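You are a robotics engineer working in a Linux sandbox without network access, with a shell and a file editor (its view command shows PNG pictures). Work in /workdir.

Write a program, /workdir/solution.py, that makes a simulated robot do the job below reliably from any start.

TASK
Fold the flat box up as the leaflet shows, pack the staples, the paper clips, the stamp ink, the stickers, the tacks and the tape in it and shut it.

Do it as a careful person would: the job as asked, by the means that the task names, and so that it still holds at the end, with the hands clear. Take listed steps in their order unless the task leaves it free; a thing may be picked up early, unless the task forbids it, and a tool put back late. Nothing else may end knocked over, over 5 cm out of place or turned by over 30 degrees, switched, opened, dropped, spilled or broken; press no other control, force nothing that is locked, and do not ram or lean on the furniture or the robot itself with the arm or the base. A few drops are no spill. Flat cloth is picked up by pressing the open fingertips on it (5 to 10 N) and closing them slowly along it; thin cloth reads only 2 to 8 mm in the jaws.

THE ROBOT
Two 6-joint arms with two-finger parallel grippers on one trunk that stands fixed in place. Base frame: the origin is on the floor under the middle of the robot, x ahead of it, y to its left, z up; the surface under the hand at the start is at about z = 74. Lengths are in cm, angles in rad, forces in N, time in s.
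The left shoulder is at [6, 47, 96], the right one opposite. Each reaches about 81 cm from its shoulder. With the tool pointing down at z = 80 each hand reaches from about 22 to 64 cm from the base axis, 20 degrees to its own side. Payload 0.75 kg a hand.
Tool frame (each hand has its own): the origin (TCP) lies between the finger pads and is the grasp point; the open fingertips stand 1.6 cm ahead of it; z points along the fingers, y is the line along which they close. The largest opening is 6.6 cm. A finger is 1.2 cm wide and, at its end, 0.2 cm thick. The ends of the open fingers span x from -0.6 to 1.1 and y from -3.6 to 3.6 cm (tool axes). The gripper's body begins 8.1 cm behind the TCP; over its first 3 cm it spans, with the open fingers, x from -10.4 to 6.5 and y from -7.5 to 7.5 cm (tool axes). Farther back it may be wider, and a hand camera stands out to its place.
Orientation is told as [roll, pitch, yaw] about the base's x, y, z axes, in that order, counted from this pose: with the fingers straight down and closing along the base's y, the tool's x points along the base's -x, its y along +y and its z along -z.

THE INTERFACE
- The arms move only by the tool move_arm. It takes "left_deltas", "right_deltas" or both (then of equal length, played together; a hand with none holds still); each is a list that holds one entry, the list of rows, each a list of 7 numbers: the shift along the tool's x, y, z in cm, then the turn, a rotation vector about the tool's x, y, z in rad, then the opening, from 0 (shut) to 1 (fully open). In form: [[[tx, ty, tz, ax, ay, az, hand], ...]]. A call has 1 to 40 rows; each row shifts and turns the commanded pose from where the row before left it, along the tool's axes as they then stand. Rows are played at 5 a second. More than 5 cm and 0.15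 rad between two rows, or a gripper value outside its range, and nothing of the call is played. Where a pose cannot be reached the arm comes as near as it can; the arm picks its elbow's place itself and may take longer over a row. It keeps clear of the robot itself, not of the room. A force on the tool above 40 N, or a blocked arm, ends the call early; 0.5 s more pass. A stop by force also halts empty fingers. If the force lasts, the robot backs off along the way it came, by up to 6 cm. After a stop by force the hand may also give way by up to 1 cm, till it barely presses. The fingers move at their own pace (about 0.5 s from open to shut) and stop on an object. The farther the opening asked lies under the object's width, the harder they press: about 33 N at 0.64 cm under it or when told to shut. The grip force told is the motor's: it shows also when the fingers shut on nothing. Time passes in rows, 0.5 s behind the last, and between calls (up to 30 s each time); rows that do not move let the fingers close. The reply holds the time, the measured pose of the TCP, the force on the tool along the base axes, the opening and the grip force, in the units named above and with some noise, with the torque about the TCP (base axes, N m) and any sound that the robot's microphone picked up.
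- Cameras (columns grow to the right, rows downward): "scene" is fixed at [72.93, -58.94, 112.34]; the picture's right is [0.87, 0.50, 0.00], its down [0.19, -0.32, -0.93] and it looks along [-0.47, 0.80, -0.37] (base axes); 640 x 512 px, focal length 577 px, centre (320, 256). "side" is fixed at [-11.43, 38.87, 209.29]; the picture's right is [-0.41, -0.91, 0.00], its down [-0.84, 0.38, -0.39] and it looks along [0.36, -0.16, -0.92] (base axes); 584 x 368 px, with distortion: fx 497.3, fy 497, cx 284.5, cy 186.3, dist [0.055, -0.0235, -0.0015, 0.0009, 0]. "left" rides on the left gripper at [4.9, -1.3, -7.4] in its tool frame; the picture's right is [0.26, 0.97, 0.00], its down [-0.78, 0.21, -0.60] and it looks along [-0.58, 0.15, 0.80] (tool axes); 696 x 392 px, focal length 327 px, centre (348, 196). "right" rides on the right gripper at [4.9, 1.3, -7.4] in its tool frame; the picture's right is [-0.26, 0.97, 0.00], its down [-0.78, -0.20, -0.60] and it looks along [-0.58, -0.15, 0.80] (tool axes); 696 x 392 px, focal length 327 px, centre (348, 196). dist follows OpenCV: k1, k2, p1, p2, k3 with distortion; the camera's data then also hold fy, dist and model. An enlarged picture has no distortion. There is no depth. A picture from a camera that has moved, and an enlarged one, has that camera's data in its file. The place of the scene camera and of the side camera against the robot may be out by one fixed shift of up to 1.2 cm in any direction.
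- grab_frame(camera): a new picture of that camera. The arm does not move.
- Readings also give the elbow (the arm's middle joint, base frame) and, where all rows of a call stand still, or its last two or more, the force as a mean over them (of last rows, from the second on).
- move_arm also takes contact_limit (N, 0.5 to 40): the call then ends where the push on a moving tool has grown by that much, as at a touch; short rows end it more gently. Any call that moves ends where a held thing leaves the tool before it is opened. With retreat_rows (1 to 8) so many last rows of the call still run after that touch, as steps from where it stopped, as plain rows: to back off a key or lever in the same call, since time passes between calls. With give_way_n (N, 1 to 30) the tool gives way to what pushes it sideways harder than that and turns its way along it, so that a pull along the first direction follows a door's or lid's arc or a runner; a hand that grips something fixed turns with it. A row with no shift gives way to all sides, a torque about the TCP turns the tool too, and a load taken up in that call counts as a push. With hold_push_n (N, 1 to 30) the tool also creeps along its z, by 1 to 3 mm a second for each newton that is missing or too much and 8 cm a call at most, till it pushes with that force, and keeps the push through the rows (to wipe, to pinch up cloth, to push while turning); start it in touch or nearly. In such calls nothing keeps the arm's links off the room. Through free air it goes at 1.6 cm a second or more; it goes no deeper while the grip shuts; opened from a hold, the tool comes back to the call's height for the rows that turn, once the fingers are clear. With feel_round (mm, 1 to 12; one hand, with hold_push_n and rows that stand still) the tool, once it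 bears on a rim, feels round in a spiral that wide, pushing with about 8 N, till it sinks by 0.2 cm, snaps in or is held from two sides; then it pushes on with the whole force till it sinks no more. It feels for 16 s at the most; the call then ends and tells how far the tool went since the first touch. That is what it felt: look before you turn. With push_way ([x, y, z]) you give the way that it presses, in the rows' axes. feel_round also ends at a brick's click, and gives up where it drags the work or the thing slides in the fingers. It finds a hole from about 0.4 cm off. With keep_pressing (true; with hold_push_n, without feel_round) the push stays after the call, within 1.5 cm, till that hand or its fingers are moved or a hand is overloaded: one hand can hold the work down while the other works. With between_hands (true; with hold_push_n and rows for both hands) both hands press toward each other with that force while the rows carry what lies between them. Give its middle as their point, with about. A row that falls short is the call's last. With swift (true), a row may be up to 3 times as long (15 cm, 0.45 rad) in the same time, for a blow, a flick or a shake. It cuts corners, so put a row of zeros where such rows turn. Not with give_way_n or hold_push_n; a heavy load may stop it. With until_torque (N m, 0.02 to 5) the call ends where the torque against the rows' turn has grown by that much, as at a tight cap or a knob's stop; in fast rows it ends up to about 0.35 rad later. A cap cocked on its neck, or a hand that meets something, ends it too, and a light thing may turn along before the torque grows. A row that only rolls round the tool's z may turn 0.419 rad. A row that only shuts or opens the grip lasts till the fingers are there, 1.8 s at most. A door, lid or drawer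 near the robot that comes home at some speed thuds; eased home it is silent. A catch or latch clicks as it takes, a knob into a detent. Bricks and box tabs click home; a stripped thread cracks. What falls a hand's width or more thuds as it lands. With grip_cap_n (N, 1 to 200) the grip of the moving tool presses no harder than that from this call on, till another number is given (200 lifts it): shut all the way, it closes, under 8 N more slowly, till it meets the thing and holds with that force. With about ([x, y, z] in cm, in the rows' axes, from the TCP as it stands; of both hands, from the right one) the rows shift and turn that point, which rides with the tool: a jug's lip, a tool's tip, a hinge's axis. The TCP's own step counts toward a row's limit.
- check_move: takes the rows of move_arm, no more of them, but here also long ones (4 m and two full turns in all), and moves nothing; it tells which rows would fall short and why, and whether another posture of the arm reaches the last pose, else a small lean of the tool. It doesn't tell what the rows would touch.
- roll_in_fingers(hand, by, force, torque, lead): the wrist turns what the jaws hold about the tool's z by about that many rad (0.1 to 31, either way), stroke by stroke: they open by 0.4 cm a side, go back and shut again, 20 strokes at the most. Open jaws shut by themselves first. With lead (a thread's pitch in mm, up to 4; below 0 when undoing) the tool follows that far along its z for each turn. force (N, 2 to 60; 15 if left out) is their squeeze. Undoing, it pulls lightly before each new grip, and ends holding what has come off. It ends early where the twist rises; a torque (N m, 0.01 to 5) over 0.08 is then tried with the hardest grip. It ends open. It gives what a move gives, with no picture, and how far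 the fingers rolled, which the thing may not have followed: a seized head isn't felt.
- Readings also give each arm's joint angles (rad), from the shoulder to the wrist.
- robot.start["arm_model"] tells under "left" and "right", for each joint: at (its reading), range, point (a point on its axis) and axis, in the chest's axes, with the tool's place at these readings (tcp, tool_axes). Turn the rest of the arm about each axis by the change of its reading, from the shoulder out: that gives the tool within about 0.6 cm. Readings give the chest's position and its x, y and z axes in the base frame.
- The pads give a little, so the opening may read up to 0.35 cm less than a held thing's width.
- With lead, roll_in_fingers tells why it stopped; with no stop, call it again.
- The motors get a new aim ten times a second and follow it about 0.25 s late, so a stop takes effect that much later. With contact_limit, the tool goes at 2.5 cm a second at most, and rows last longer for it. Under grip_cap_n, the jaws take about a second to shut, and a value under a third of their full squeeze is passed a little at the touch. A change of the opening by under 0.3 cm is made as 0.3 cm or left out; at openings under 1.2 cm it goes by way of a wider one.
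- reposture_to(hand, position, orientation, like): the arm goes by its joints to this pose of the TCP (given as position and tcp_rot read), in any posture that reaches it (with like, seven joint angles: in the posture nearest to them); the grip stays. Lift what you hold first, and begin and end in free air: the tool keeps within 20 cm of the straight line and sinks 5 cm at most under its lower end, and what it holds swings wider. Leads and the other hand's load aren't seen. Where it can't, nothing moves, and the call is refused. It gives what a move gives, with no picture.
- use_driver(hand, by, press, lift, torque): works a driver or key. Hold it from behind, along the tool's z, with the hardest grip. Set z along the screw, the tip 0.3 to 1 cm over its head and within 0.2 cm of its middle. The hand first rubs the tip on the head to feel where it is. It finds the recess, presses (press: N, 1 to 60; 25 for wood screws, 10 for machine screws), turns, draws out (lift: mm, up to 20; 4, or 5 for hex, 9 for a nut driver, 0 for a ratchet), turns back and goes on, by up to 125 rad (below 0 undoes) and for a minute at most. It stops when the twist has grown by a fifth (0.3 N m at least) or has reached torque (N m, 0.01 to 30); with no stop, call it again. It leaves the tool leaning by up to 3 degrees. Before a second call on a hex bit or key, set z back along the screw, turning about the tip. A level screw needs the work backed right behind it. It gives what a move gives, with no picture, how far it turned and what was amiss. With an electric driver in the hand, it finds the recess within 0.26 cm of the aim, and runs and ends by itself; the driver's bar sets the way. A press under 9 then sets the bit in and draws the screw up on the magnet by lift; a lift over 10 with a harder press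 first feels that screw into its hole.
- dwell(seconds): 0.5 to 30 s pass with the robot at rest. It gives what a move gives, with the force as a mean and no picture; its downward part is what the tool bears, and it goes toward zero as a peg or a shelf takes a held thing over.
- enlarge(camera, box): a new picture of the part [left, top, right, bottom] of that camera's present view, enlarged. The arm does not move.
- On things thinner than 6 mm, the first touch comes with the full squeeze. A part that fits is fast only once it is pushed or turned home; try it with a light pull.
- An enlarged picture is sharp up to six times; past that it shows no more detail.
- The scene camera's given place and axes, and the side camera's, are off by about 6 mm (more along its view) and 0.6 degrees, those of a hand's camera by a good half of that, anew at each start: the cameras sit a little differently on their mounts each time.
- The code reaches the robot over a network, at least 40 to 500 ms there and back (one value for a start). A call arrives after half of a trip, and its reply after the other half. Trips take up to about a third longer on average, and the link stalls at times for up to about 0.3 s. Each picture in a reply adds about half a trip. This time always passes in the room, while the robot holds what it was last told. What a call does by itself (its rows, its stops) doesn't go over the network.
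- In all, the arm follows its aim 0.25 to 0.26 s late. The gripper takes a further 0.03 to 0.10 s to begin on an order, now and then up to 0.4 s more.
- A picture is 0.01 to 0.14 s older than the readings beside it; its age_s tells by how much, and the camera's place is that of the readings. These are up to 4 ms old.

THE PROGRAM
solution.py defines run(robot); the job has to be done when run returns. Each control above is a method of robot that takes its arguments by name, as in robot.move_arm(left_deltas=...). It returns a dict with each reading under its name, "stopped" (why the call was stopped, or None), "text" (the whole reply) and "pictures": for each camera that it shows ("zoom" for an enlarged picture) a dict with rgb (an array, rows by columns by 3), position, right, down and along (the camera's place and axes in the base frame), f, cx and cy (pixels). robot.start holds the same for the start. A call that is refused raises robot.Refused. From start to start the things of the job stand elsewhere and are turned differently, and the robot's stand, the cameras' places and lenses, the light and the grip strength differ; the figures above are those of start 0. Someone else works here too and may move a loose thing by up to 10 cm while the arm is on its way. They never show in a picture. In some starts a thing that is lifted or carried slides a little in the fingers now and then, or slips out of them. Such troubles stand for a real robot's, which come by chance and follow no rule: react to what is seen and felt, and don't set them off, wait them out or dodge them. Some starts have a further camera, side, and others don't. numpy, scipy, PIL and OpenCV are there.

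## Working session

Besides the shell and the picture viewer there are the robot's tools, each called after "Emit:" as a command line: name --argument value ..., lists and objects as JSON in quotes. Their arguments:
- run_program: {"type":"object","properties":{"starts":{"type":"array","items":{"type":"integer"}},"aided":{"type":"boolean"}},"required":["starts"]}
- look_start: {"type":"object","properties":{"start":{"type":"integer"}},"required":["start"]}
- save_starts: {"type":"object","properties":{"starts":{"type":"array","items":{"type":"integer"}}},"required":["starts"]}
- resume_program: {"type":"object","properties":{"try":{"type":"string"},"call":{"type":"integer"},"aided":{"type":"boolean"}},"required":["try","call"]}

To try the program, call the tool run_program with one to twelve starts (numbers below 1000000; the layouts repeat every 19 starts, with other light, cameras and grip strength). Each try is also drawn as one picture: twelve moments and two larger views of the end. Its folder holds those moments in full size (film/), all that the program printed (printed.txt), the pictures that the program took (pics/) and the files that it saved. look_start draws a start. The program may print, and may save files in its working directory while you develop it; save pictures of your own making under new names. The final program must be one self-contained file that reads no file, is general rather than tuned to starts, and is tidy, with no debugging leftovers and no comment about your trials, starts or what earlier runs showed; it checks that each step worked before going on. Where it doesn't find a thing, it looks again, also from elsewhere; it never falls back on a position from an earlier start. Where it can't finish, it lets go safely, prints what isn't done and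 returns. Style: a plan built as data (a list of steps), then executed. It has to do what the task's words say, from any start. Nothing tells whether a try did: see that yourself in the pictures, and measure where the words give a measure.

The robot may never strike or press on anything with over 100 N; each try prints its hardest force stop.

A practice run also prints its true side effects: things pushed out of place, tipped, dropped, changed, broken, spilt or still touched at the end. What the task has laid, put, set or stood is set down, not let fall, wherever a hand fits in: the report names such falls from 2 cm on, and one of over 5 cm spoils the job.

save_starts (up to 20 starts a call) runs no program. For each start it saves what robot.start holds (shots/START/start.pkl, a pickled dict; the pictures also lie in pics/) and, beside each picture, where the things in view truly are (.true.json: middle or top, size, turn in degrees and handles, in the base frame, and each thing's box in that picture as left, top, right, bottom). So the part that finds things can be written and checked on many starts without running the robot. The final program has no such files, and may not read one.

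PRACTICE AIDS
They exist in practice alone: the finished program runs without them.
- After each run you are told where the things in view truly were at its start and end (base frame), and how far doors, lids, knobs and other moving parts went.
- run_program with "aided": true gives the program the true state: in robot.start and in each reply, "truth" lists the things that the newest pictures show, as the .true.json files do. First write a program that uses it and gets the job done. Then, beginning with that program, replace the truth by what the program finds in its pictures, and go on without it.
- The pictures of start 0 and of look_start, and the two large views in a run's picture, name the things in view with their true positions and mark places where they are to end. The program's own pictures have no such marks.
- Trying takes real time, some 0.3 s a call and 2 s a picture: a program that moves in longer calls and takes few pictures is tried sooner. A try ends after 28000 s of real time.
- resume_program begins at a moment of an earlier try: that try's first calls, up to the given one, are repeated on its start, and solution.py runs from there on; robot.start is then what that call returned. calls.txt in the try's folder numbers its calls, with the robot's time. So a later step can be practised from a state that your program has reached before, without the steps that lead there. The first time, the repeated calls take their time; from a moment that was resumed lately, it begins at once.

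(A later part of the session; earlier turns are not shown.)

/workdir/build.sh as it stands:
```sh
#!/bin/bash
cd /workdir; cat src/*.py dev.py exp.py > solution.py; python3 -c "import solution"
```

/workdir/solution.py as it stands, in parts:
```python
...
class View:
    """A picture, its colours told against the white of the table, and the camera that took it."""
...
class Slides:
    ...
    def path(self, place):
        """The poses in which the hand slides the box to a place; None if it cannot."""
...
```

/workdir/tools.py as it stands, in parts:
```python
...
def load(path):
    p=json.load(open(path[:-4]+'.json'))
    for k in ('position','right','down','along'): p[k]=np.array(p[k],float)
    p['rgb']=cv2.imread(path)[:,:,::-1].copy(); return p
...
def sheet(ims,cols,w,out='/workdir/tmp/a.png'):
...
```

View /workdir/tmp/a.png

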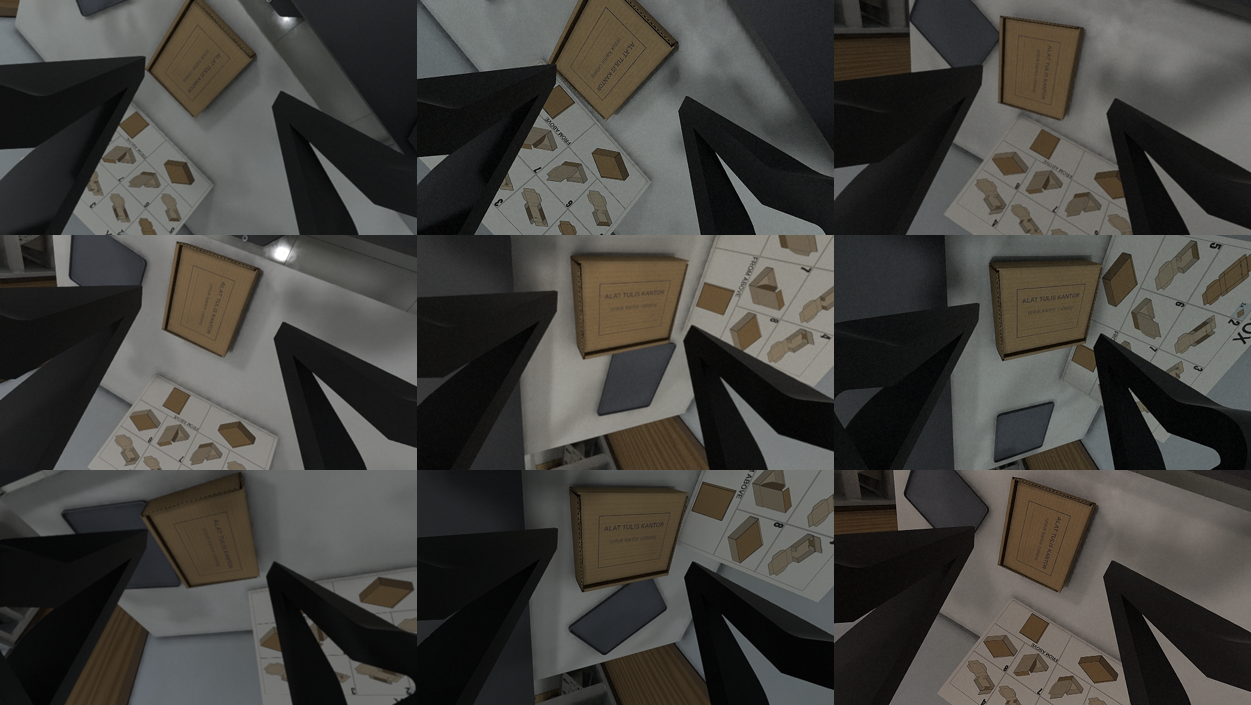

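View /workdir/tmp/b.png

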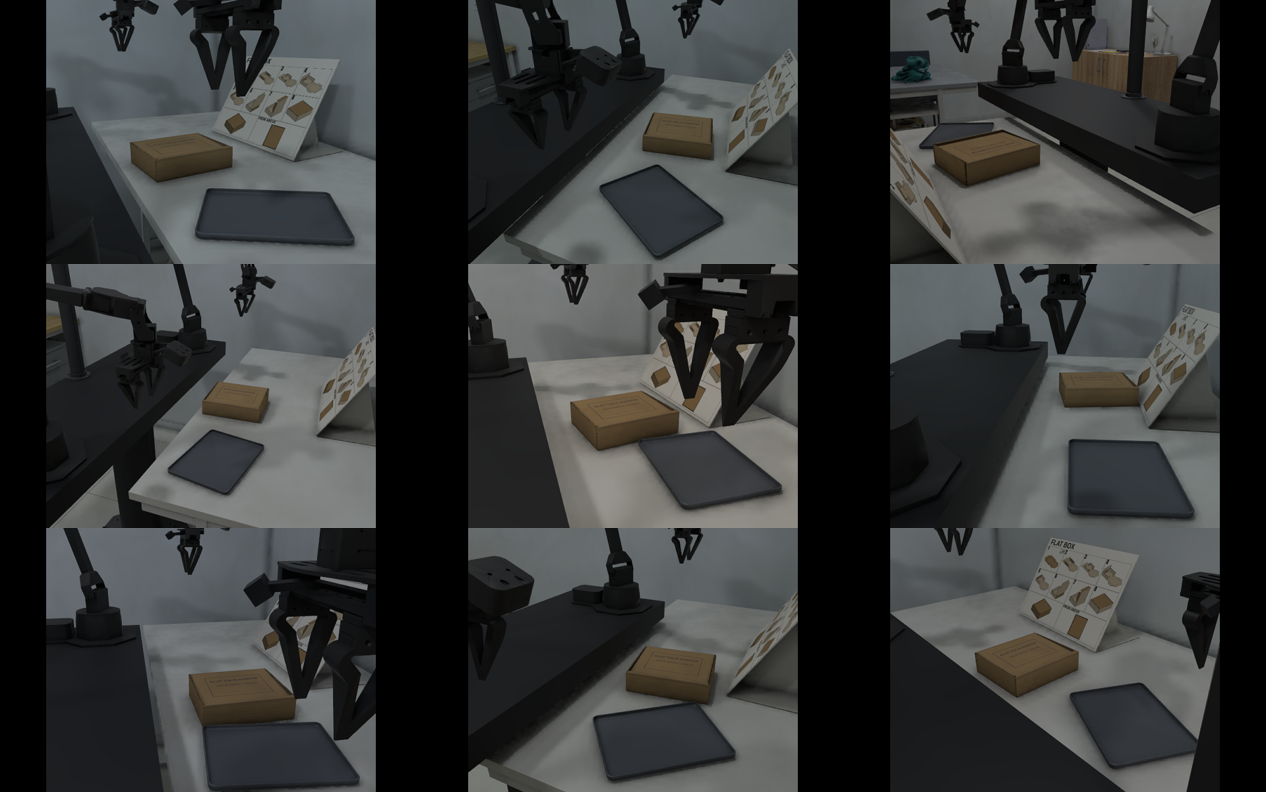

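```bash
cd /workdir && cat src/30_view.py src/15_room.py && sed -n '/^class Blank/,$p' src/40_blank.py
```

```text
# ---------------------------------------------------------------- pictures

GRID = np.dstack(np.meshgrid(np.arange(-10.0, 100.0), np.arange(-80.0, 100.0), [TABLE], indexing="ij"))


def ramp(values, low, high):
    return np.clip((values - low) / (high - low), 0, 1)


class View:
    """A picture, its colours told against the white of the table, and the camera that took it."""

    def __init__(self, picture, white=None):
        self.point = np.array(picture["position"], float)
        u, _, v = np.linalg.svd(np.column_stack([picture[k] for k in ("right", "down", "along")]))
        self.axes = u @ v
        self.focal, self.centre = picture["f"], np.array([picture["cx"], picture["cy"]], float) - 0.5
        smooth = cv2.GaussianBlur(np.asarray(picture["rgb"], np.float32), (0, 0), 0.8)
        self.size = np.array(smooth.shape[1::-1])
        self.white = self.palest(smooth) if white is None else white
        self.colour = smooth / self.white
        self.light = self.colour.mean(2)
        self.warmth = (self.colour[..., 0] - self.colour[..., 2]) / (3 * self.light + 0.03)
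        warm = ramp(self.warmth, 0.065, 0.1) * ramp(self.light, 0.25, 0.35) * (self.warmth < 0.25)
        # 1 where a pixel shows card, -1 where it shows something pale, 0 where it is too dark or too gaudy to tell.
        self.card = warm - ramp(-self.warmth, -0.065, -0.03) * ramp(self.light, 0.45, 0.55)

    @staticmethod
    def palest(image):
        pixels = image[::3, ::3].reshape(-1, 3)
        total = pixels.sum(1)
        bright = pixels[total > 0.75 * np.percentile(total, 95)]
        warmth = (bright[:, 0] - bright[:, 2]) / bright.sum(1)
        return np.median(bright[warmth < np.percentile(warmth, 30) + 0.04], 0)

    def project(self, points, camera=None):
        point, axes = camera or (self.point, self.axes)
        local = (points - point) @ axes
        return local[..., :2] / np.maximum(local[..., 2:], 0.5) * self.focal + self.centre

    def ahead(self, points, camera=None):
        point, axes = camera or (self.point, self.axes)
        return (points - point) @ axes[:, 2] > 1.5

    def sample(self, image, pixels):
        return cv2.remap(image, np.float32(pixels), None, cv2.INTER_LINEAR)

    def read_at(self, image, points):
        """What a picture shows at a sheet of points in the room."""
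        return self.sample(image, np.where(self.ahead(points)[..., None], self.project(points), -9))

    def on_plane(self, pixels, height):
        rays = np.c_[(pixels - self.centre) / self.focal, np.ones(len(pixels))] @ self.axes.T
        return self.point + rays * (height - self.point[2]) / np.minimum(rays[:, 2:], -0.01)

    def cover(self, shapes, camera=None, shrink=1):
        """The pixels that convex shapes cover, in a picture shrunk so many times."""
        mask = np.zeros(self.size[::-1] // shrink, np.uint8)
        for shape in shapes:
            shape = shape[self.ahead(shape, camera)]
            if len(shape) > 2:
                pixels = np.int32(((self.project(shape, camera) + 0.5) / shrink - 0.5) * 8)
                cv2.fillConvexPoly(mask, cv2.convexHull(pixels), 1, shift=3)
        return mask


def best_fit(evidence, shapes, yaws, allowed=True):
    """Where on the table's grid, and how turned, flat shapes cover the most of the evidence and border on the least."""
    best = (-np.inf,)
    for yaw in yaws:
        inside = np.zeros((91, 91), np.uint8)
        for shape in shapes:
            corners = np.array(shape) @ rot(Z, yaw)[:2, :2].T + 45
            cv2.fillPoly(inside, [np.int32(corners[:, ::-1] * 16)], 1, shift=4)
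        pattern = 2.0 * inside - cv2.dilate(inside, np.ones((9, 9), np.uint8))
        score = cv2.filter2D(evidence, -1, pattern / np.abs(pattern).sum(), borderType=cv2.BORDER_CONSTANT) * allowed
        cell = np.unravel_index(score.argmax(), score.shape)
        best = max(best, (score[cell], *GRID[cell][:2], yaw))
    return best


# ---------------------------------------------------------------- what stands round the box

TABLE = 74.0
BENCH_FRONT, BENCH_UNDERSIDE, BENCH_TOP = 18.4, 78.5, 91.0
LEAFLET_HALF, LEAFLET_HEIGHT = 22.0, 27.0
TRAY_HALF, TRAY_RIM, TRAY_FLOOR, GOODS_TOP = np.array([9.5, 12.5]), 1.2, 0.4, 3.0


class Room:
    """The robot's own bench and shoulders, the leaflet, the tray, and the part of the table that is known to be there."""

    leaflet = tray = table = None

    def widen_table(self, points):
        self.table = ConvexHull(np.r_[np.array(points)[:, :2], self.table.points if self.table else np.zeros((0, 2))])

    def clearance(self, points, tray=True):
        """How far each point is from the nearest of these things."""
        x, z = points[..., 0], points[..., 2]
        gap = np.maximum(x - BENCH_FRONT, np.maximum(z - BENCH_TOP, BENCH_UNDERSIDE - z))
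        for shoulder in SHOULDER.values():
            gap = np.minimum(gap, np.maximum(np.hypot(x - shoulder[0], points[..., 1] - shoulder[1]) - 10, z - shoulder[2] - 14))
        if self.leaflet:
            local = (points - self.leaflet[0]) @ self.leaflet[1]
            beside = np.maximum(np.abs(local[..., 1]) - LEAFLET_HALF, z - TABLE - LEAFLET_HEIGHT)
            gap = np.minimum(gap, np.maximum(-local[..., 0], beside))
        if self.tray and tray:
            beside = self.off_tray(points)
            gap = np.minimum(gap, np.minimum(np.maximum(beside, z - TABLE - TRAY_RIM), np.maximum(beside + 2, z - TABLE - GOODS_TOP)))
        return gap

    def off_tray(self, points):
        local = np.abs((points - self.tray[0]) @ self.tray[1][:, :2]) - TRAY_HALF
        return np.maximum(local[..., 0], local[..., 1])

    def support(self, points):
        """How far inside the known part of the table each point lies."""
        return -(points[..., :2] @ self.table.equations[:, :2].T + self.table.equations[:, 2]).max(-1)

    def in_sight(self, eye, points):
        """Which points the bench does not hide."""
        edge = BENCH_FRONT - 1.9
        share = (edge - points[:, 0]) / np.maximum(eye[0] - points[:, 0], 0.1)
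        return (points[:, 0] > edge) | (points[:, 2] + share * (eye[2] - points[:, 2]) < BENCH_UNDERSIDE)
```

```bash
cd /workdir && cat src/50_looking.py && grep -n -A22 "^def hull" src/*.py | cut -d- -f3- && cat runs/132_start221/pics/942_left.json && cat exp.py && cat tools.py | head -60
```

```text
# ---------------------------------------------------------------- looking round

SLANTS = list(product(range(-120, 121, 30), (-15, 5, 25), (-25, 0, 25)))
OVERLOOKS = {"left": [(27, 30, 109, 18), (34, 14, 106, 10), (34, 48, 108, 10)],
             "right": [(28, -14, 109, 18), (34, -20, 106, 0), (34, -36, 108, 10), (28, -2, 104, 10)]}


def stations(arm, targets, distances, floor, slants=SLANTS):
    """The postures above a height from which the hand's camera sees one of the targets over the fingers."""
    (place, turned), found = arm.bracket, []
    for target, far, (yaw, pitch, roll) in product(targets, distances, slants):
        axes = rot(Z, yaw) @ rot(Y, pitch) @ rot(X, roll) @ DOWN
        pose = target - far * axes @ turned @ unit([0, -0.25, 1]) - axes @ place, axes
        q = (postures(arm.side, *pose) or [None])[0]
        if within_limits(q, 0.15) and q[4] > 0.35 and hull(pose)[:, 2].min() > floor and arm.rig.room.clearance(hull(pose)).min() > 1.5:
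            found.append(q)
    return found


def look_from(arm, q, floor):
    """A picture from a posture, or from as near to it as the arm gets."""
    with suppress(Trouble):
        arm.travel(q, floor, SPAN)
    return arm.picture()


def overlook(arm, x, y, z, pitch):
    return look_from(arm, postures(arm.side, np.array([x, y, z], float), rot(Y, pitch) @ DOWN)[0], z - 12)


def lookouts(arm, box, count):
    """Postures, as unlike as can be, from which the hand's camera sees much of the flat blank's rim."""
    edges, found = box.edges(), []
    for q in stations(arm, [box.at(0, y, 0) for y in (-12, -3, 8, 20)], (24, 31, 38), box.above):
        camera = arm.camera(q - arm.offset)
        rim = skyline(arm.lens, edges, camera)[1]
        found.append((np.sum(np.linalg.norm(rim[arm.unhidden(q, rim)] - camera[0], axis=1) ** -0.5), q, camera[1]))
    found = sorted(found, key=lambda item: -item[0])[:max(len(found) // 2, count)]
    chosen = found[:1]
    while found and len(chosen) < count:
        chosen.append(max(found, key=lambda item: min(np.linalg.norm(item[2] - other[2]) + np.linalg.norm(item[1][:3] - other[1][:3])
                                                      for other in chosen)))
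    tour, left = [arm.goal], [item[1] for item in chosen]
    while left:
        tour.append(left.pop(int(np.argmin([np.abs(q - tour[-1]).max() for q in left]))))
    return tour[1:]


def leaning_board(x, y, yaw, lean):
    return np.array([x, y, TABLE]), rot(Z, yaw) @ rot(Y, lean)


def find_leaflet(box, views):
    """The leaning plane beyond the blank on which the views agree about the leaflet's brown drawings, or None."""
    brown = [view.card * (1 - cv2.dilate(view.cover(box.panels()), np.ones((11, 11), np.uint8))) for view in views]

    def votes(plane, step):
        foot, axes = leaning_board(plane[0], box.origin[1], *plane[1:])
        along, up = np.meshgrid(np.arange(-20, 35, step), np.arange(1, 28, step))
        points = foot + np.dstack([0 * up, along, up]) @ axes.T
        seen = np.array([view.read_at(image, points) for view, image in zip(views, brown)])
        return np.clip(np.clip(seen, 0, 1).sum(0) - 1 + 2 * np.clip(seen, -1, 0).sum(0), 0, None) * step ** 2, along

    def score(plane, step=0.5):
        return votes(plane, step)[0].sum() * (1 - ((plane[2] - 30) / 40) ** 2)

    planes = product(box.edges()[0][:, 0].max() + np.arange(-4, 25, 1.5), (-12, -6, 0, 6, 12), (20, 30, 40))
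    start = np.array(max(planes, key=lambda plane: score(plane, 1.5)))
    ways = np.array([[1, 0, 0], [0.4, 3, 0], [-1, 0, 4]])
    found, best = climb(lambda shares: score(start + shares @ ways), np.zeros(3), np.ones(3), 0.1)
    if best < 60:
        return None
    plane = start + found @ ways
    (weight, along), (foot, axes) = votes(plane, 0.5), leaning_board(plane[0], box.origin[1], *plane[1:])
    return foot + axes[:, 1] * np.percentile(along[weight > 0.1], [2, 98]).mean(), axes


def find_tray(views):
    """The middle and the axes of the dark tray under the coloured goods, or None."""
    dark, gaudy = [], []
    for view in views:
        hue, strength, value = cv2.split(cv2.cvtColor(view.colour, cv2.COLOR_RGB2HSV))
        free = view.arm.unhidden(view.joints + view.arm.offset, GRID.reshape(-1, 3)).reshape(GRID.shape[:2])
        bright = np.float32((strength > 0.35) & (value > 0.3) & ((hue > 100) | (hue < 12)))
        gaudy.append(view.read_at(bright, GRID + Z * 2) * free)
        dark.append(view.read_at(np.where(view.card > 0.5, -1, 1 - 2 * ramp(view.light, 0.5, 0.6)) * (view.light > 0.22), GRID + Z) * free)
    evidence = np.sum(dark, 0) / np.maximum(np.abs(dark).sum(0), 1)
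    allowed = cv2.blur(np.max(gaudy, 0), (19, 19)) * 19 ** 2 > 12
    fit, x, y, yaw = best_fit(evidence, [TRAY_HALF * [(1, 1), (-1, 1), (-1, -1), (1, -1)]], range(0, 180, 3), allowed)
    log('tray',round(fit,2),x,y,yaw)
    return (np.array([x, y, TABLE]), rot(Z, yaw)) if fit > 0.5 else None


def touch_pose(arm, box, far, lean):
    """A pose, about so far from the shoulder, in which the shut fingers rest on the flat blank or just before it; None if there is none."""
    room, found = arm.rig.room, []
    spots = [*product((-7, 0, 7), (-17.3, -11.3, -4, 4, 18, 26), [CARD]), *product((-21, -14, -7, 0, 7, 14), (-23, -27), [0])]
    for spot, turn in product(spots, (90, -90)):
        point = box.at(spot)
        out = point - SHOULDER[arm.side]
        pose = by_tip(point, rot(Z, np.degrees(np.arctan2(out[1], out[0]))) @ rot(Y, -lean) @ rot(Z, turn) @ DOWN)
        free = min(room.support(point), room.off_tray(point) - 1, room.clearance(hull((*pose, 0))).min(), leeway(arm.side, *pose))
        if free > 1.5 and arm.posture_for([backed(pose, 6), pose]) is not None:
            found.append((abs(np.hypot(*out[:2]) - far) + 2 * arm.effort([pose]) + 4 * (spot[2] == 0), pose))
    return min(found, key=lambda item: item[0])[1] if found else None


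def touch(arm, box, pose):
    """Lowers the shut fingers till they bear on what lies under a pose; tells the arm, its readings and the height that it touched."""
    arm.begin([pose], 0, box.above)
    arm.move((pose[0] + 1.6 * Z, pose[1]))
    for height in np.arange(0.8, -3, -0.4):
        arm.move((pose[0] + height * Z, pose[1]), step=0.3)
        if arm.reading("contact_force")[2] > 9:
            joints = arm.joints() - arm.offset
            arm.move(backed(pose, 4))
            return arm, joints, (pose[0] + pose[1] @ [TIP_X, 0, TIP_Z] - box.origin)[2]
    raise Trouble("nothing is felt where the table should be")


def inspect(arm, box, panels, worked=(), within=0.13):
    """Looks at the box until it is known to within so many cm where these panels are; the worked creases may have any angle.
    Each time that this fails, less is asked for."""
    coarse, lenient = 1 + min(box.unclear, 3), 0.05 * np.clip(box.unclear - 1, 0, 3)
    loose = [name for name in CREASES if name.endswith("ear") and PANELS[name][0] in worked]
    spread = np.array([3, 3, 6] + [40 if name in worked else 12 if name in loose else 5 if abs(box.bend[name]) > 8 else 1 for name in CREASES], float)
    watched = np.isin(OWNER, [list(PANELS).index(name) for name in panels])
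    views, state = list(box.views), box.state
    known = refine_state(box, views, state, spread)[1]
    for turn in range(6):
        guess = box.in_state(state)
        edges, slopes = guess.edges(), guess.slopes()
        moment = np.einsum("nki,nli->kl", slopes[watched], slopes[watched]) / watched.sum()

        def doubt(known):
            return np.trace(np.linalg.solve(known, moment)) ** 0.5

        def cost(q):
            camera = arm.camera(q - arm.offset)
            kept, points, _, normals = skyline(arm.lens, edges, camera)
            slope = edge_slopes(arm.lens, points, normals, slopes[kept], camera)[arm.unhidden(q, points)]
            away = np.abs(q - arm.goal).max()
            return np.log(doubt(known + slope.T @ slope * EDGE_WEIGHT)) + 0.25 * away + 5 * (len(views) + turn > 0 and away < 0.3)

        if turn == 0 and not worked and doubt(known) < within + 0.05:
            return
        target, height = edges[0][watched].mean(0), max(guess.above, box.above)
        nearest = max(22 if turn < 2 else 31, height - target[2] + 10)
        places = stations(arm, [target, (target + guess.at(0, 6, 2)) / 2], nearest + np.array([0, 7, 14]), height)
        if not places:
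            break
        views.append(look_from(arm, min(sorted(places, key=lambda q: np.abs(q - arm.goal).max())[:200], key=cost), height))
        found, known, fit = refine_state(box, views, rough_state(box, views, spread, False), spread)
        wide=bool(fit<0.86) #dev
        if fit < 0.86:
            other = refine_state(box, views, rough_state(box, views, spread, True), spread)
            found, known, fit = other if other[2] > fit + 0.03 else (found, known, fit)
        surprise = np.max(np.abs(found - box.state) / np.r_[2.5, 2.5, 5, [15] * len(CREASES)])
        log(f'[{fit:.2f} {doubt(known):.2f}]' if fit<0.88 or turn>2 else '.',end='')
        if fit + lenient < 0.8:
            views, known = views[-1:] if len(views) > 1 else views, np.diag(spread ** -2)
        elif fit + lenient > 0.89 - 0.015 * turn and doubt(known) < within + 0.035 * turn * coarse ** 2 and (len(views) > 1 or surprise < 1):
            box.take_state(found)
            box.views, box.unclear = views[-3:], 0
            return
        else:
            state = found
    box.views, box.unclear = (), box.unclear + 1
    raise Trouble("the box is not seen clearly")


src/10_geometry.py:183:def hull(pose):
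    """The outermost points of the hand in a pose (point, axes[, opening])."""
    half = (pose[2] if len(pose) > 2 else SPAN) / 2
    fingers = [(TIP_X, k * (half + out), z) for k in (1, -1) for out, z in ((0.2, TIP_Z), (1.4, -0.8), (2.6, -3.2))]
    return pose[0] + np.r_[fingers, BODY] @ pose[1].T


{"position": [22.31, 5.95, 92.79], "right": [-0.2069, 0.9753, 0.0768], "down": [0.819, 0.1298, 0.559], "along": [0.5352, 0.1785, -0.8256], "f": 327.3, "cx": 348.0, "cy": 196.0, "age_s": 0.037}def run(robot):
    dev_run(robot)
import json, cv2, numpy as np, glob, sys, os
sys.path.insert(0,'/workdir')
def load(path):
    p=json.load(open(path[:-4]+'.json'))
    for k in ('position','right','down','along'): p[k]=np.array(p[k],float)
    p['rgb']=cv2.imread(path)[:,:,::-1].copy(); return p
def bright(im,g=0.7):
    im=im.astype(float); im=im/np.percentile(im,99.5); return (np.clip(im,0,1)**g*255).astype('uint8')
def sheet(ims,cols,w,out='/workdir/tmp/a.png'):
    ims=[cv2.resize(i,(w,int(w*i.shape[0]/i.shape[1])),interpolation=cv2.INTER_AREA if w<i.shape[1] else cv2.INTER_CUBIC) for i in ims]
    while len(ims)%cols: ims.append(np.zeros_like(ims[-1]))
    rows=[]
    for i in range(0,len(ims),cols):
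        h=max(j.shape[0] for j in ims[i:i+cols])
        rows.append(np.hstack([cv2.copyMakeBorder(j,0,h-j.shape[0],0,0,0) for j in ims[i:i+cols]]))
    cv2.imwrite(out,np.vstack(rows))
```

```bash
cd /workdir && cp -r src src_bak10 && ./build.sh && cat > tmp/hsv.py <<'E'
import sys; sys.path.insert(0,'/workdir')
from solution import *
from tools import load, sheet
ims=[]
for n in sys.argv[2:]:
    p=load(f'/workdir/runs/{sys.argv[1]}/pics/{n}.png'); v=View(p)
    h,s,val=cv2.split(cv2.cvtColor(v.colour,cv2.COLOR_RGB2HSV))
    cm=lambda a,lo,hi: cv2.applyColorMap(np.uint8(np.clip((a-lo)/(hi-lo),0,1)*255),cv2.COLORMAP_JET)*(s>0.15)[...,None].astype('uint8')
    ims+=[p['rgb'][:,:,::-1].copy(),cm(h,24,46),cm(s,0.3,0.8),cm(val,0.2,1.2)]
sheet(ims,4,400)
E
python3 tmp/hsv.py 132_start221 932_left 940_left 942_left 944_left 955_right 958_left; cp solution_131.py solution.py; grep -n "^class" src/40_blank.py; sed -n '/^class Box/,$p' src/40_blank.py | head -120; grep -n -B1 -A8 "^BODY" src/10_geometry.py
```

```text
49:class Box:
class Box:
    """Where the box stands and how far each crease is bent."""

    views = ()  # The pictures that have shown it so, since it was last touched.
    unclear = 0  # How many times in a row it has not been made out.
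    creased = {}  # For each crease that has been worked on, the greatest angle at which it may now rest.

    def __init__(self, x, y, z, yaw, bends=(0.0,) * len(CREASES)):
        self.origin, self.yaw, self.bend = np.array([x, y, z], float), yaw, dict(zip(CREASES, bends))

    @property
    def axes(self):
        return rot(Z, self.yaw)

    @property
    def state(self):
        return np.array([*self.origin[:2], self.yaw, *self.bend.values()])

    def in_state(self, state):
        return Box(*state[:2], self.origin[2], state[2], state[3:])

    def take_state(self, state):
        self.origin[:2], self.yaw, self.bend = state[:2], state[2], dict(zip(CREASES, state[3:]))

    def loosen(self, greatest):
        self.creased = {**self.creased, **greatest}

    def bounds(self):
        """The least and the greatest state: an ear can be turned outwards by raising its side, other creases stay flat till worked."""
        ears = [name.endswith("ear") and PANELS[name][0] in self.creased for name in CREASES]
        most = [self.creased.get(name, 8 * ear) for name, ear in zip(CREASES, ears)]
        return np.r_[[-np.inf] * 3, -60 * np.array(ears)], np.r_[[np.inf] * 3, most]

    def at(self, *point):
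        return self.origin + np.squeeze(np.array(point, float)) @ self.axes.T

    def place(self, pose):
        """A pose in the box's axes, told in the robot's."""
        return (self.at(pose[0]), self.axes @ pose[1], *pose[2:])

    def edges(self):
        """The points round all panels as they now stand, the ways of their edges, and their panels' normals."""
        frames = {"base": (self.axes, self.origin + Z * CARD / 2)}
        for name, angle in self.bend.items():
            parent, point, way, _ = PANELS[name]
            (axes, origin), point, turn = frames[parent], np.array([*point, 0]), spin(np.radians(angle) * np.array([*way, 0]))
            frames[name] = axes @ turn, origin + axes @ (point - turn @ point)
        axes, origins = (np.array(part)[OWNER] for part in zip(*frames.values()))
        return np.einsum("nij,nj->ni", axes, EDGE) + origins, np.einsum("nij,nj->ni", axes, EDGE_WAY), axes[:, :, 2]

    def panels(self):
        return np.split(self.edges()[0], CUTS)

    def slopes(self):
        """How the points round the panels move with each number of the state."""
        points = self.edges()[0]
        return np.stack([self.in_state(self.state + step).edges()[0] - points for step in np.eye(len(self.state)) * 0.01], 1) * 100

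    @property
    def above(self):
        """A height at which the hand passes over the box."""
        return max(self.edges()[0][:, 2].max() + 4.5, self.origin[2] + 9)


177-
178:BODY = np.array([(x, y, z) for z in (-8.1, -12.0)
179-                 for x, y in ((0, 7.5), (0, -7.5), (6, 0), (4, 4.5), (4, -4.5), (-5, 5), (-5, -5), (-10.4, 0))]
180-                + [(x, y, -HAND) for x, y in product((2, -2), repeat=2)])
181-
182-
183-def hull(pose):
184-    """The outermost points of the hand in a pose (point, axes[, opening])."""
185-    half = (pose[2] if len(pose) > 2 else SPAN) / 2
186-    fingers = [(TIP_X, k * (half + out), z) for k in (1, -1) for out, z in ((0.2, TIP_Z), (1.4, -0.8), (2.6, -3.2))]
```

View /workdir/tmp/a.png

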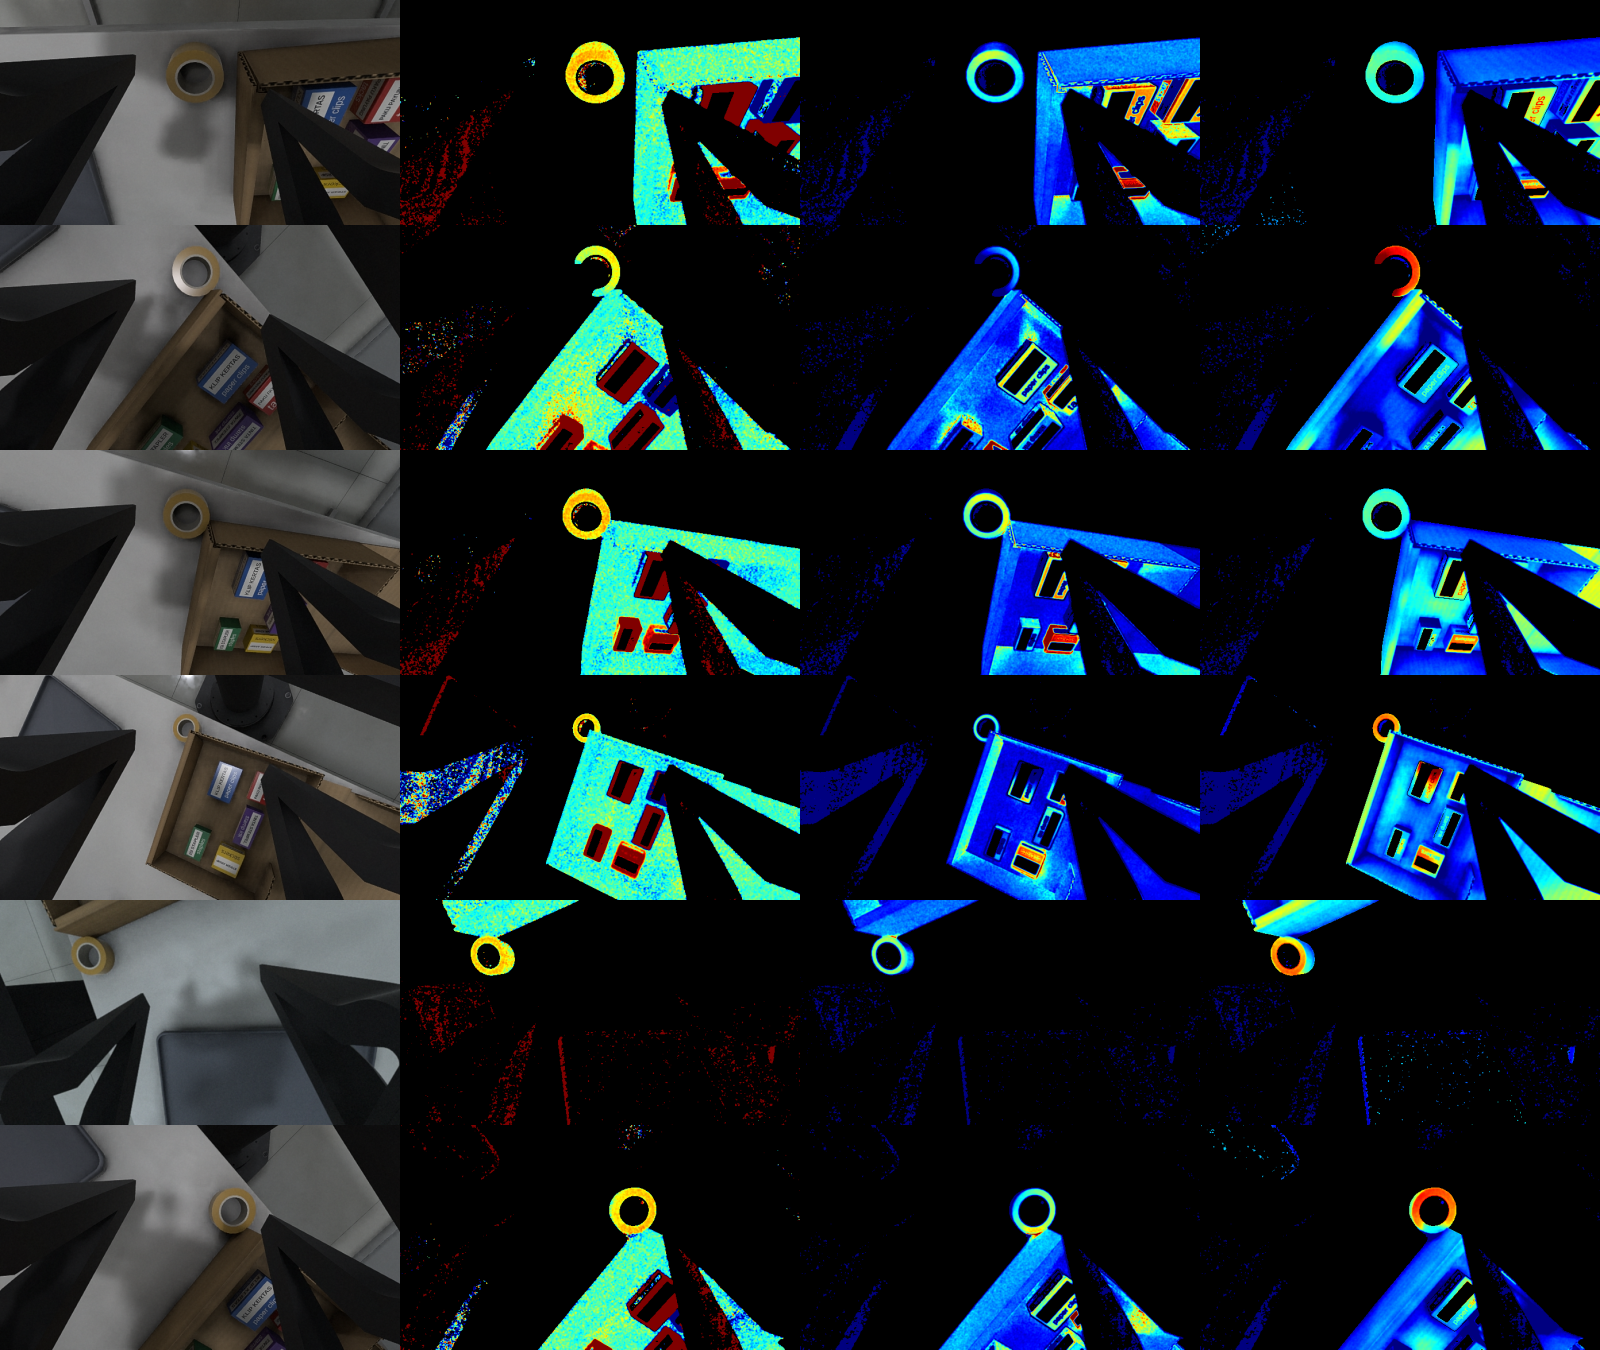

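```bash
cd /workdir && grep -n "FINGER\|TIP_X *,\? *TIP_Z *=\|^TIP" src/*.py | head; grep -n -A16 "def unhidden" src/20_arm.py; sed -n 1,48p src/40_blank.py; grep -n -A26 "def begin" src/20_arm.py; grep -n -A30 "def travel" src/20_arm.py; ls -d runs/130_* runs/129_* 
```

```text
src/10_geometry.py:81:TIP_X, TIP_Z, SPAN = 0.38, 1.55, 6.6
260:    def unhidden(self, q, points):
261-        """Which points neither the open fingers nor the bench hide from the hand's camera."""
262-        point, axes = forward(self.side, q)
263-        eye = self.bracket[0]
264-        rays, free = (points - point) @ axes - eye, self.rig.room.in_sight(point + axes @ eye, points)
265-        for x in (1.5, -1.0):
266-            crossing = eye + rays * (x - eye[0]) / np.minimum(rays[:, :1], -1e-3)
267-            free &= (crossing[:, 2] > 1.9) | (np.abs(crossing[:, 1]) < 3.0)
268-        return free
269-
270-
271-class Rig:
272-    """The robot, its newest readings and its two arms."""
273-
274-    def __init__(self, robot):
275-        self.robot, self.last, self.room, self.clicks = robot, robot.start, Room(), 0
276-        self.left, self.right = Arm(self, "left"), Arm(self, "right")
# ---------------------------------------------------------------- the box

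# The box's own axes: x across it (to its right side), y from the front wall to the lid, z up,
# from the middle of its underside. Each panel: its parent, a point and the way of its crease, its outline.
CARD = 0.3


def mirrored(half):
    return half + [(-x, y) for x, y in half[::-1]]


PANELS = {
    "base": (None, None, None, mirrored([(10.15, -8.65), (10.15, 8.65)])),
    "front wall": ("base", (0, -8.65), (-1, 0), mirrored([(10.3, -14.05), (10.3, -8.65)])),
    "wall top": ("front wall", (0, -14.05), (-1, 0), mirrored([(9.9, -14.65), (9.9, -14.05)])),
    "inner wall": ("wall top", (0, -14.65), (-1, 0),
                   mirrored([(3.8, -19.8), (4.0, -20.1), (7.2, -20.1), (7.4, -19.8), (9.6, -19.8), (9.9, -14.65)])),
    "back wall": ("base", (0, 8.65), (1, 0), mirrored([(10.2, 8.65), (10.2, 14.05)])),
    "lid": ("back wall", (0, 14.05), (1, 0), mirrored([(9.8, 14.05), (9.8, 30.45)])),
    "lid flap": ("lid", (0, 30.45), (1, 0), mirrored([(9.25, 30.45), (8.1, 34.95)])),
}
SIDE = [(10.15, -8.4), (15.5, -8.4), (15.5, 8.4), (10.15, 8.4)]
EAR = [(10.45, 8.4), (15.3, 8.4), (15.3, 12.4), (14.35, 14.36), (10.45, 14.36)]
WING = [(9.8, 14.7), (10.6, 14.9), (11.6, 15.5), (12.5, 16.5), (13.5, 18), (14.25, 19.65), (14.25, 28), (9.8, 29.75)]
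for hand, s in HANDED.items():
    PANELS[f"{hand} side"] = ("base", (s * 10.15, 0), (0, -s), [(s * x, y) for x, y in SIDE][::s])
    PANELS[f"{hand} lid wing"] = ("lid", (s * 9.7, 0), (0, -s), [(s * x, y) for x, y in WING][::s])
    for end, t in (("front", -1), ("back", 1)):
        PANELS[f"{hand} {end} ear"] = (f"{hand} side", (0, t * 8.25), (t, 0), [(s * x, t * y) for x, y in EAR][::s * t])
CREASES = list(PANELS)[1:]


def trace(corners, step=0.7):
    """Points round a panel, corners included, and the way that its edge runs at each."""
    points, ways = [], []
    for a, b in zip(corners, np.roll(corners, -1, 0)):
        count = int(np.linalg.norm(b - a) / step) + 1
        points += [a + share * (b - a) for share in np.arange(count) / count]
        ways += [unit(b - a)] * count
    return np.array(points), np.array(ways)


TRACES = [trace(np.c_[panel[3], np.zeros(len(panel[3]))]) for panel in PANELS.values()]
EDGE, EDGE_WAY = (np.concatenate(part) for part in zip(*TRACES))
OWNER = np.concatenate([[index] * len(points) for index, (points, _) in enumerate(TRACES)])
CUTS = np.flatnonzero(np.diff(OWNER)) + 1


176:    def begin(self, poses, opening, floor):
177-        """Goes over at a safe height to above the first pose of a path."""
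178-        q = self.posture_for(from_above(poses, floor))
179-        if q is None:
180-            raise Trouble(f"the {self.side} hand cannot work at {np.round(poses[0][0])}")
181-        self.travel(q, floor, opening)
182-
183-    def easiest(self, paths):
184-        """Of several paths that do the same, the one that the joints follow best."""
185-        return min(paths, key=self.effort)
186-
187-    def park(self, floor=TABLE + 14):
188-        home = postures(self.side, PARKED[self.side], DOWN)[0]
189-        if np.abs(home - self.goal).max() > 0.1:
190-            self.travel(home, floor, SPAN)
191-
192-    def rise(self, height):
193-        """Goes straight up, and turns more upright on the way if the wrist needs that."""
194-        point, axes = forward(self.side, self.goal)
195-        if height - point[2] < 0.5:
196-            return
197-        ways = []
198-        for share in (0, 0.5, 1):
199-            with suppress(Trouble):
200-                ways = ways or self.track([(np.r_[point[:2], height], spin(share * np.cross(Z, axes[:, 2])) @ axes)], 2.5, 0.11)
201-        if not ways:
202-            raise Trouble(f"the {self.side} hand cannot rise from {np.round(point)}")
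153:    def travel(self, q, floor, opening=None):
154-        """Swings to joint angles above a height, by a higher way where the straight one passes too near something."""
155-        def margin(route):
156-            hands = np.array([hull(forward(self.side, a + share * (b - a))) for a, b in zip([self.goal, *route], route)
157-                              for share in np.linspace(0.1, 0.9, 9)])
158-            return min(self.rig.room.clearance(hands).min() - 0.5, hands[..., 2].min() - floor + 3)
159-
160-        self.rise(floor)
161-        self.beyond = Arm.beyond
162-        middle, home = (self.goal + q) / 2, postures(self.side, PARKED[self.side], DOWN)[0]
163-        ways = [middle + change for change in np.array([(0, -lift, tuck, 0, 0, 0) for lift, tuck in DETOURS])]
164-        routes = [[q], *[[way, q] for way in (*ways, home) if within_limits(way, 0.05)]]
165-        for stop in max(routes, key=lambda route: min(margin(route), 0)):
166-            try:
167-                self.swing(stop, opening, grip_cap_n=self.squeeze if opening is None else 200)
168-            except Trouble:
169-                if self.rig.last["stopped"]:
170-                    raise
171-                self.aim = self.aims([stop], [self.opening])[0][:2]  # The controller has lost its way where the wrist is straight.
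172-                self.rezero()
173-        if self.adrift:
174-            self.rezero()
175-
176-    def begin(self, poses, opening, floor):
177-        """Goes over at a safe height to above the first pose of a path."""
178-        q = self.posture_for(from_above(poses, floor))
179-        if q is None:
180-            raise Trouble(f"the {self.side} hand cannot work at {np.round(poses[0][0])}")
181-        self.travel(q, floor, opening)
182-
183-    def easiest(self, paths):
runs/129_start103
runs/130_start106
runs/130_start108
runs/130_start110
runs/130_start111
runs/130_start112
runs/130_start114
runs/130_start122
runs/130_start140
runs/130_start96
runs/130_start97
runs/130_start98
runs/130_start99
```

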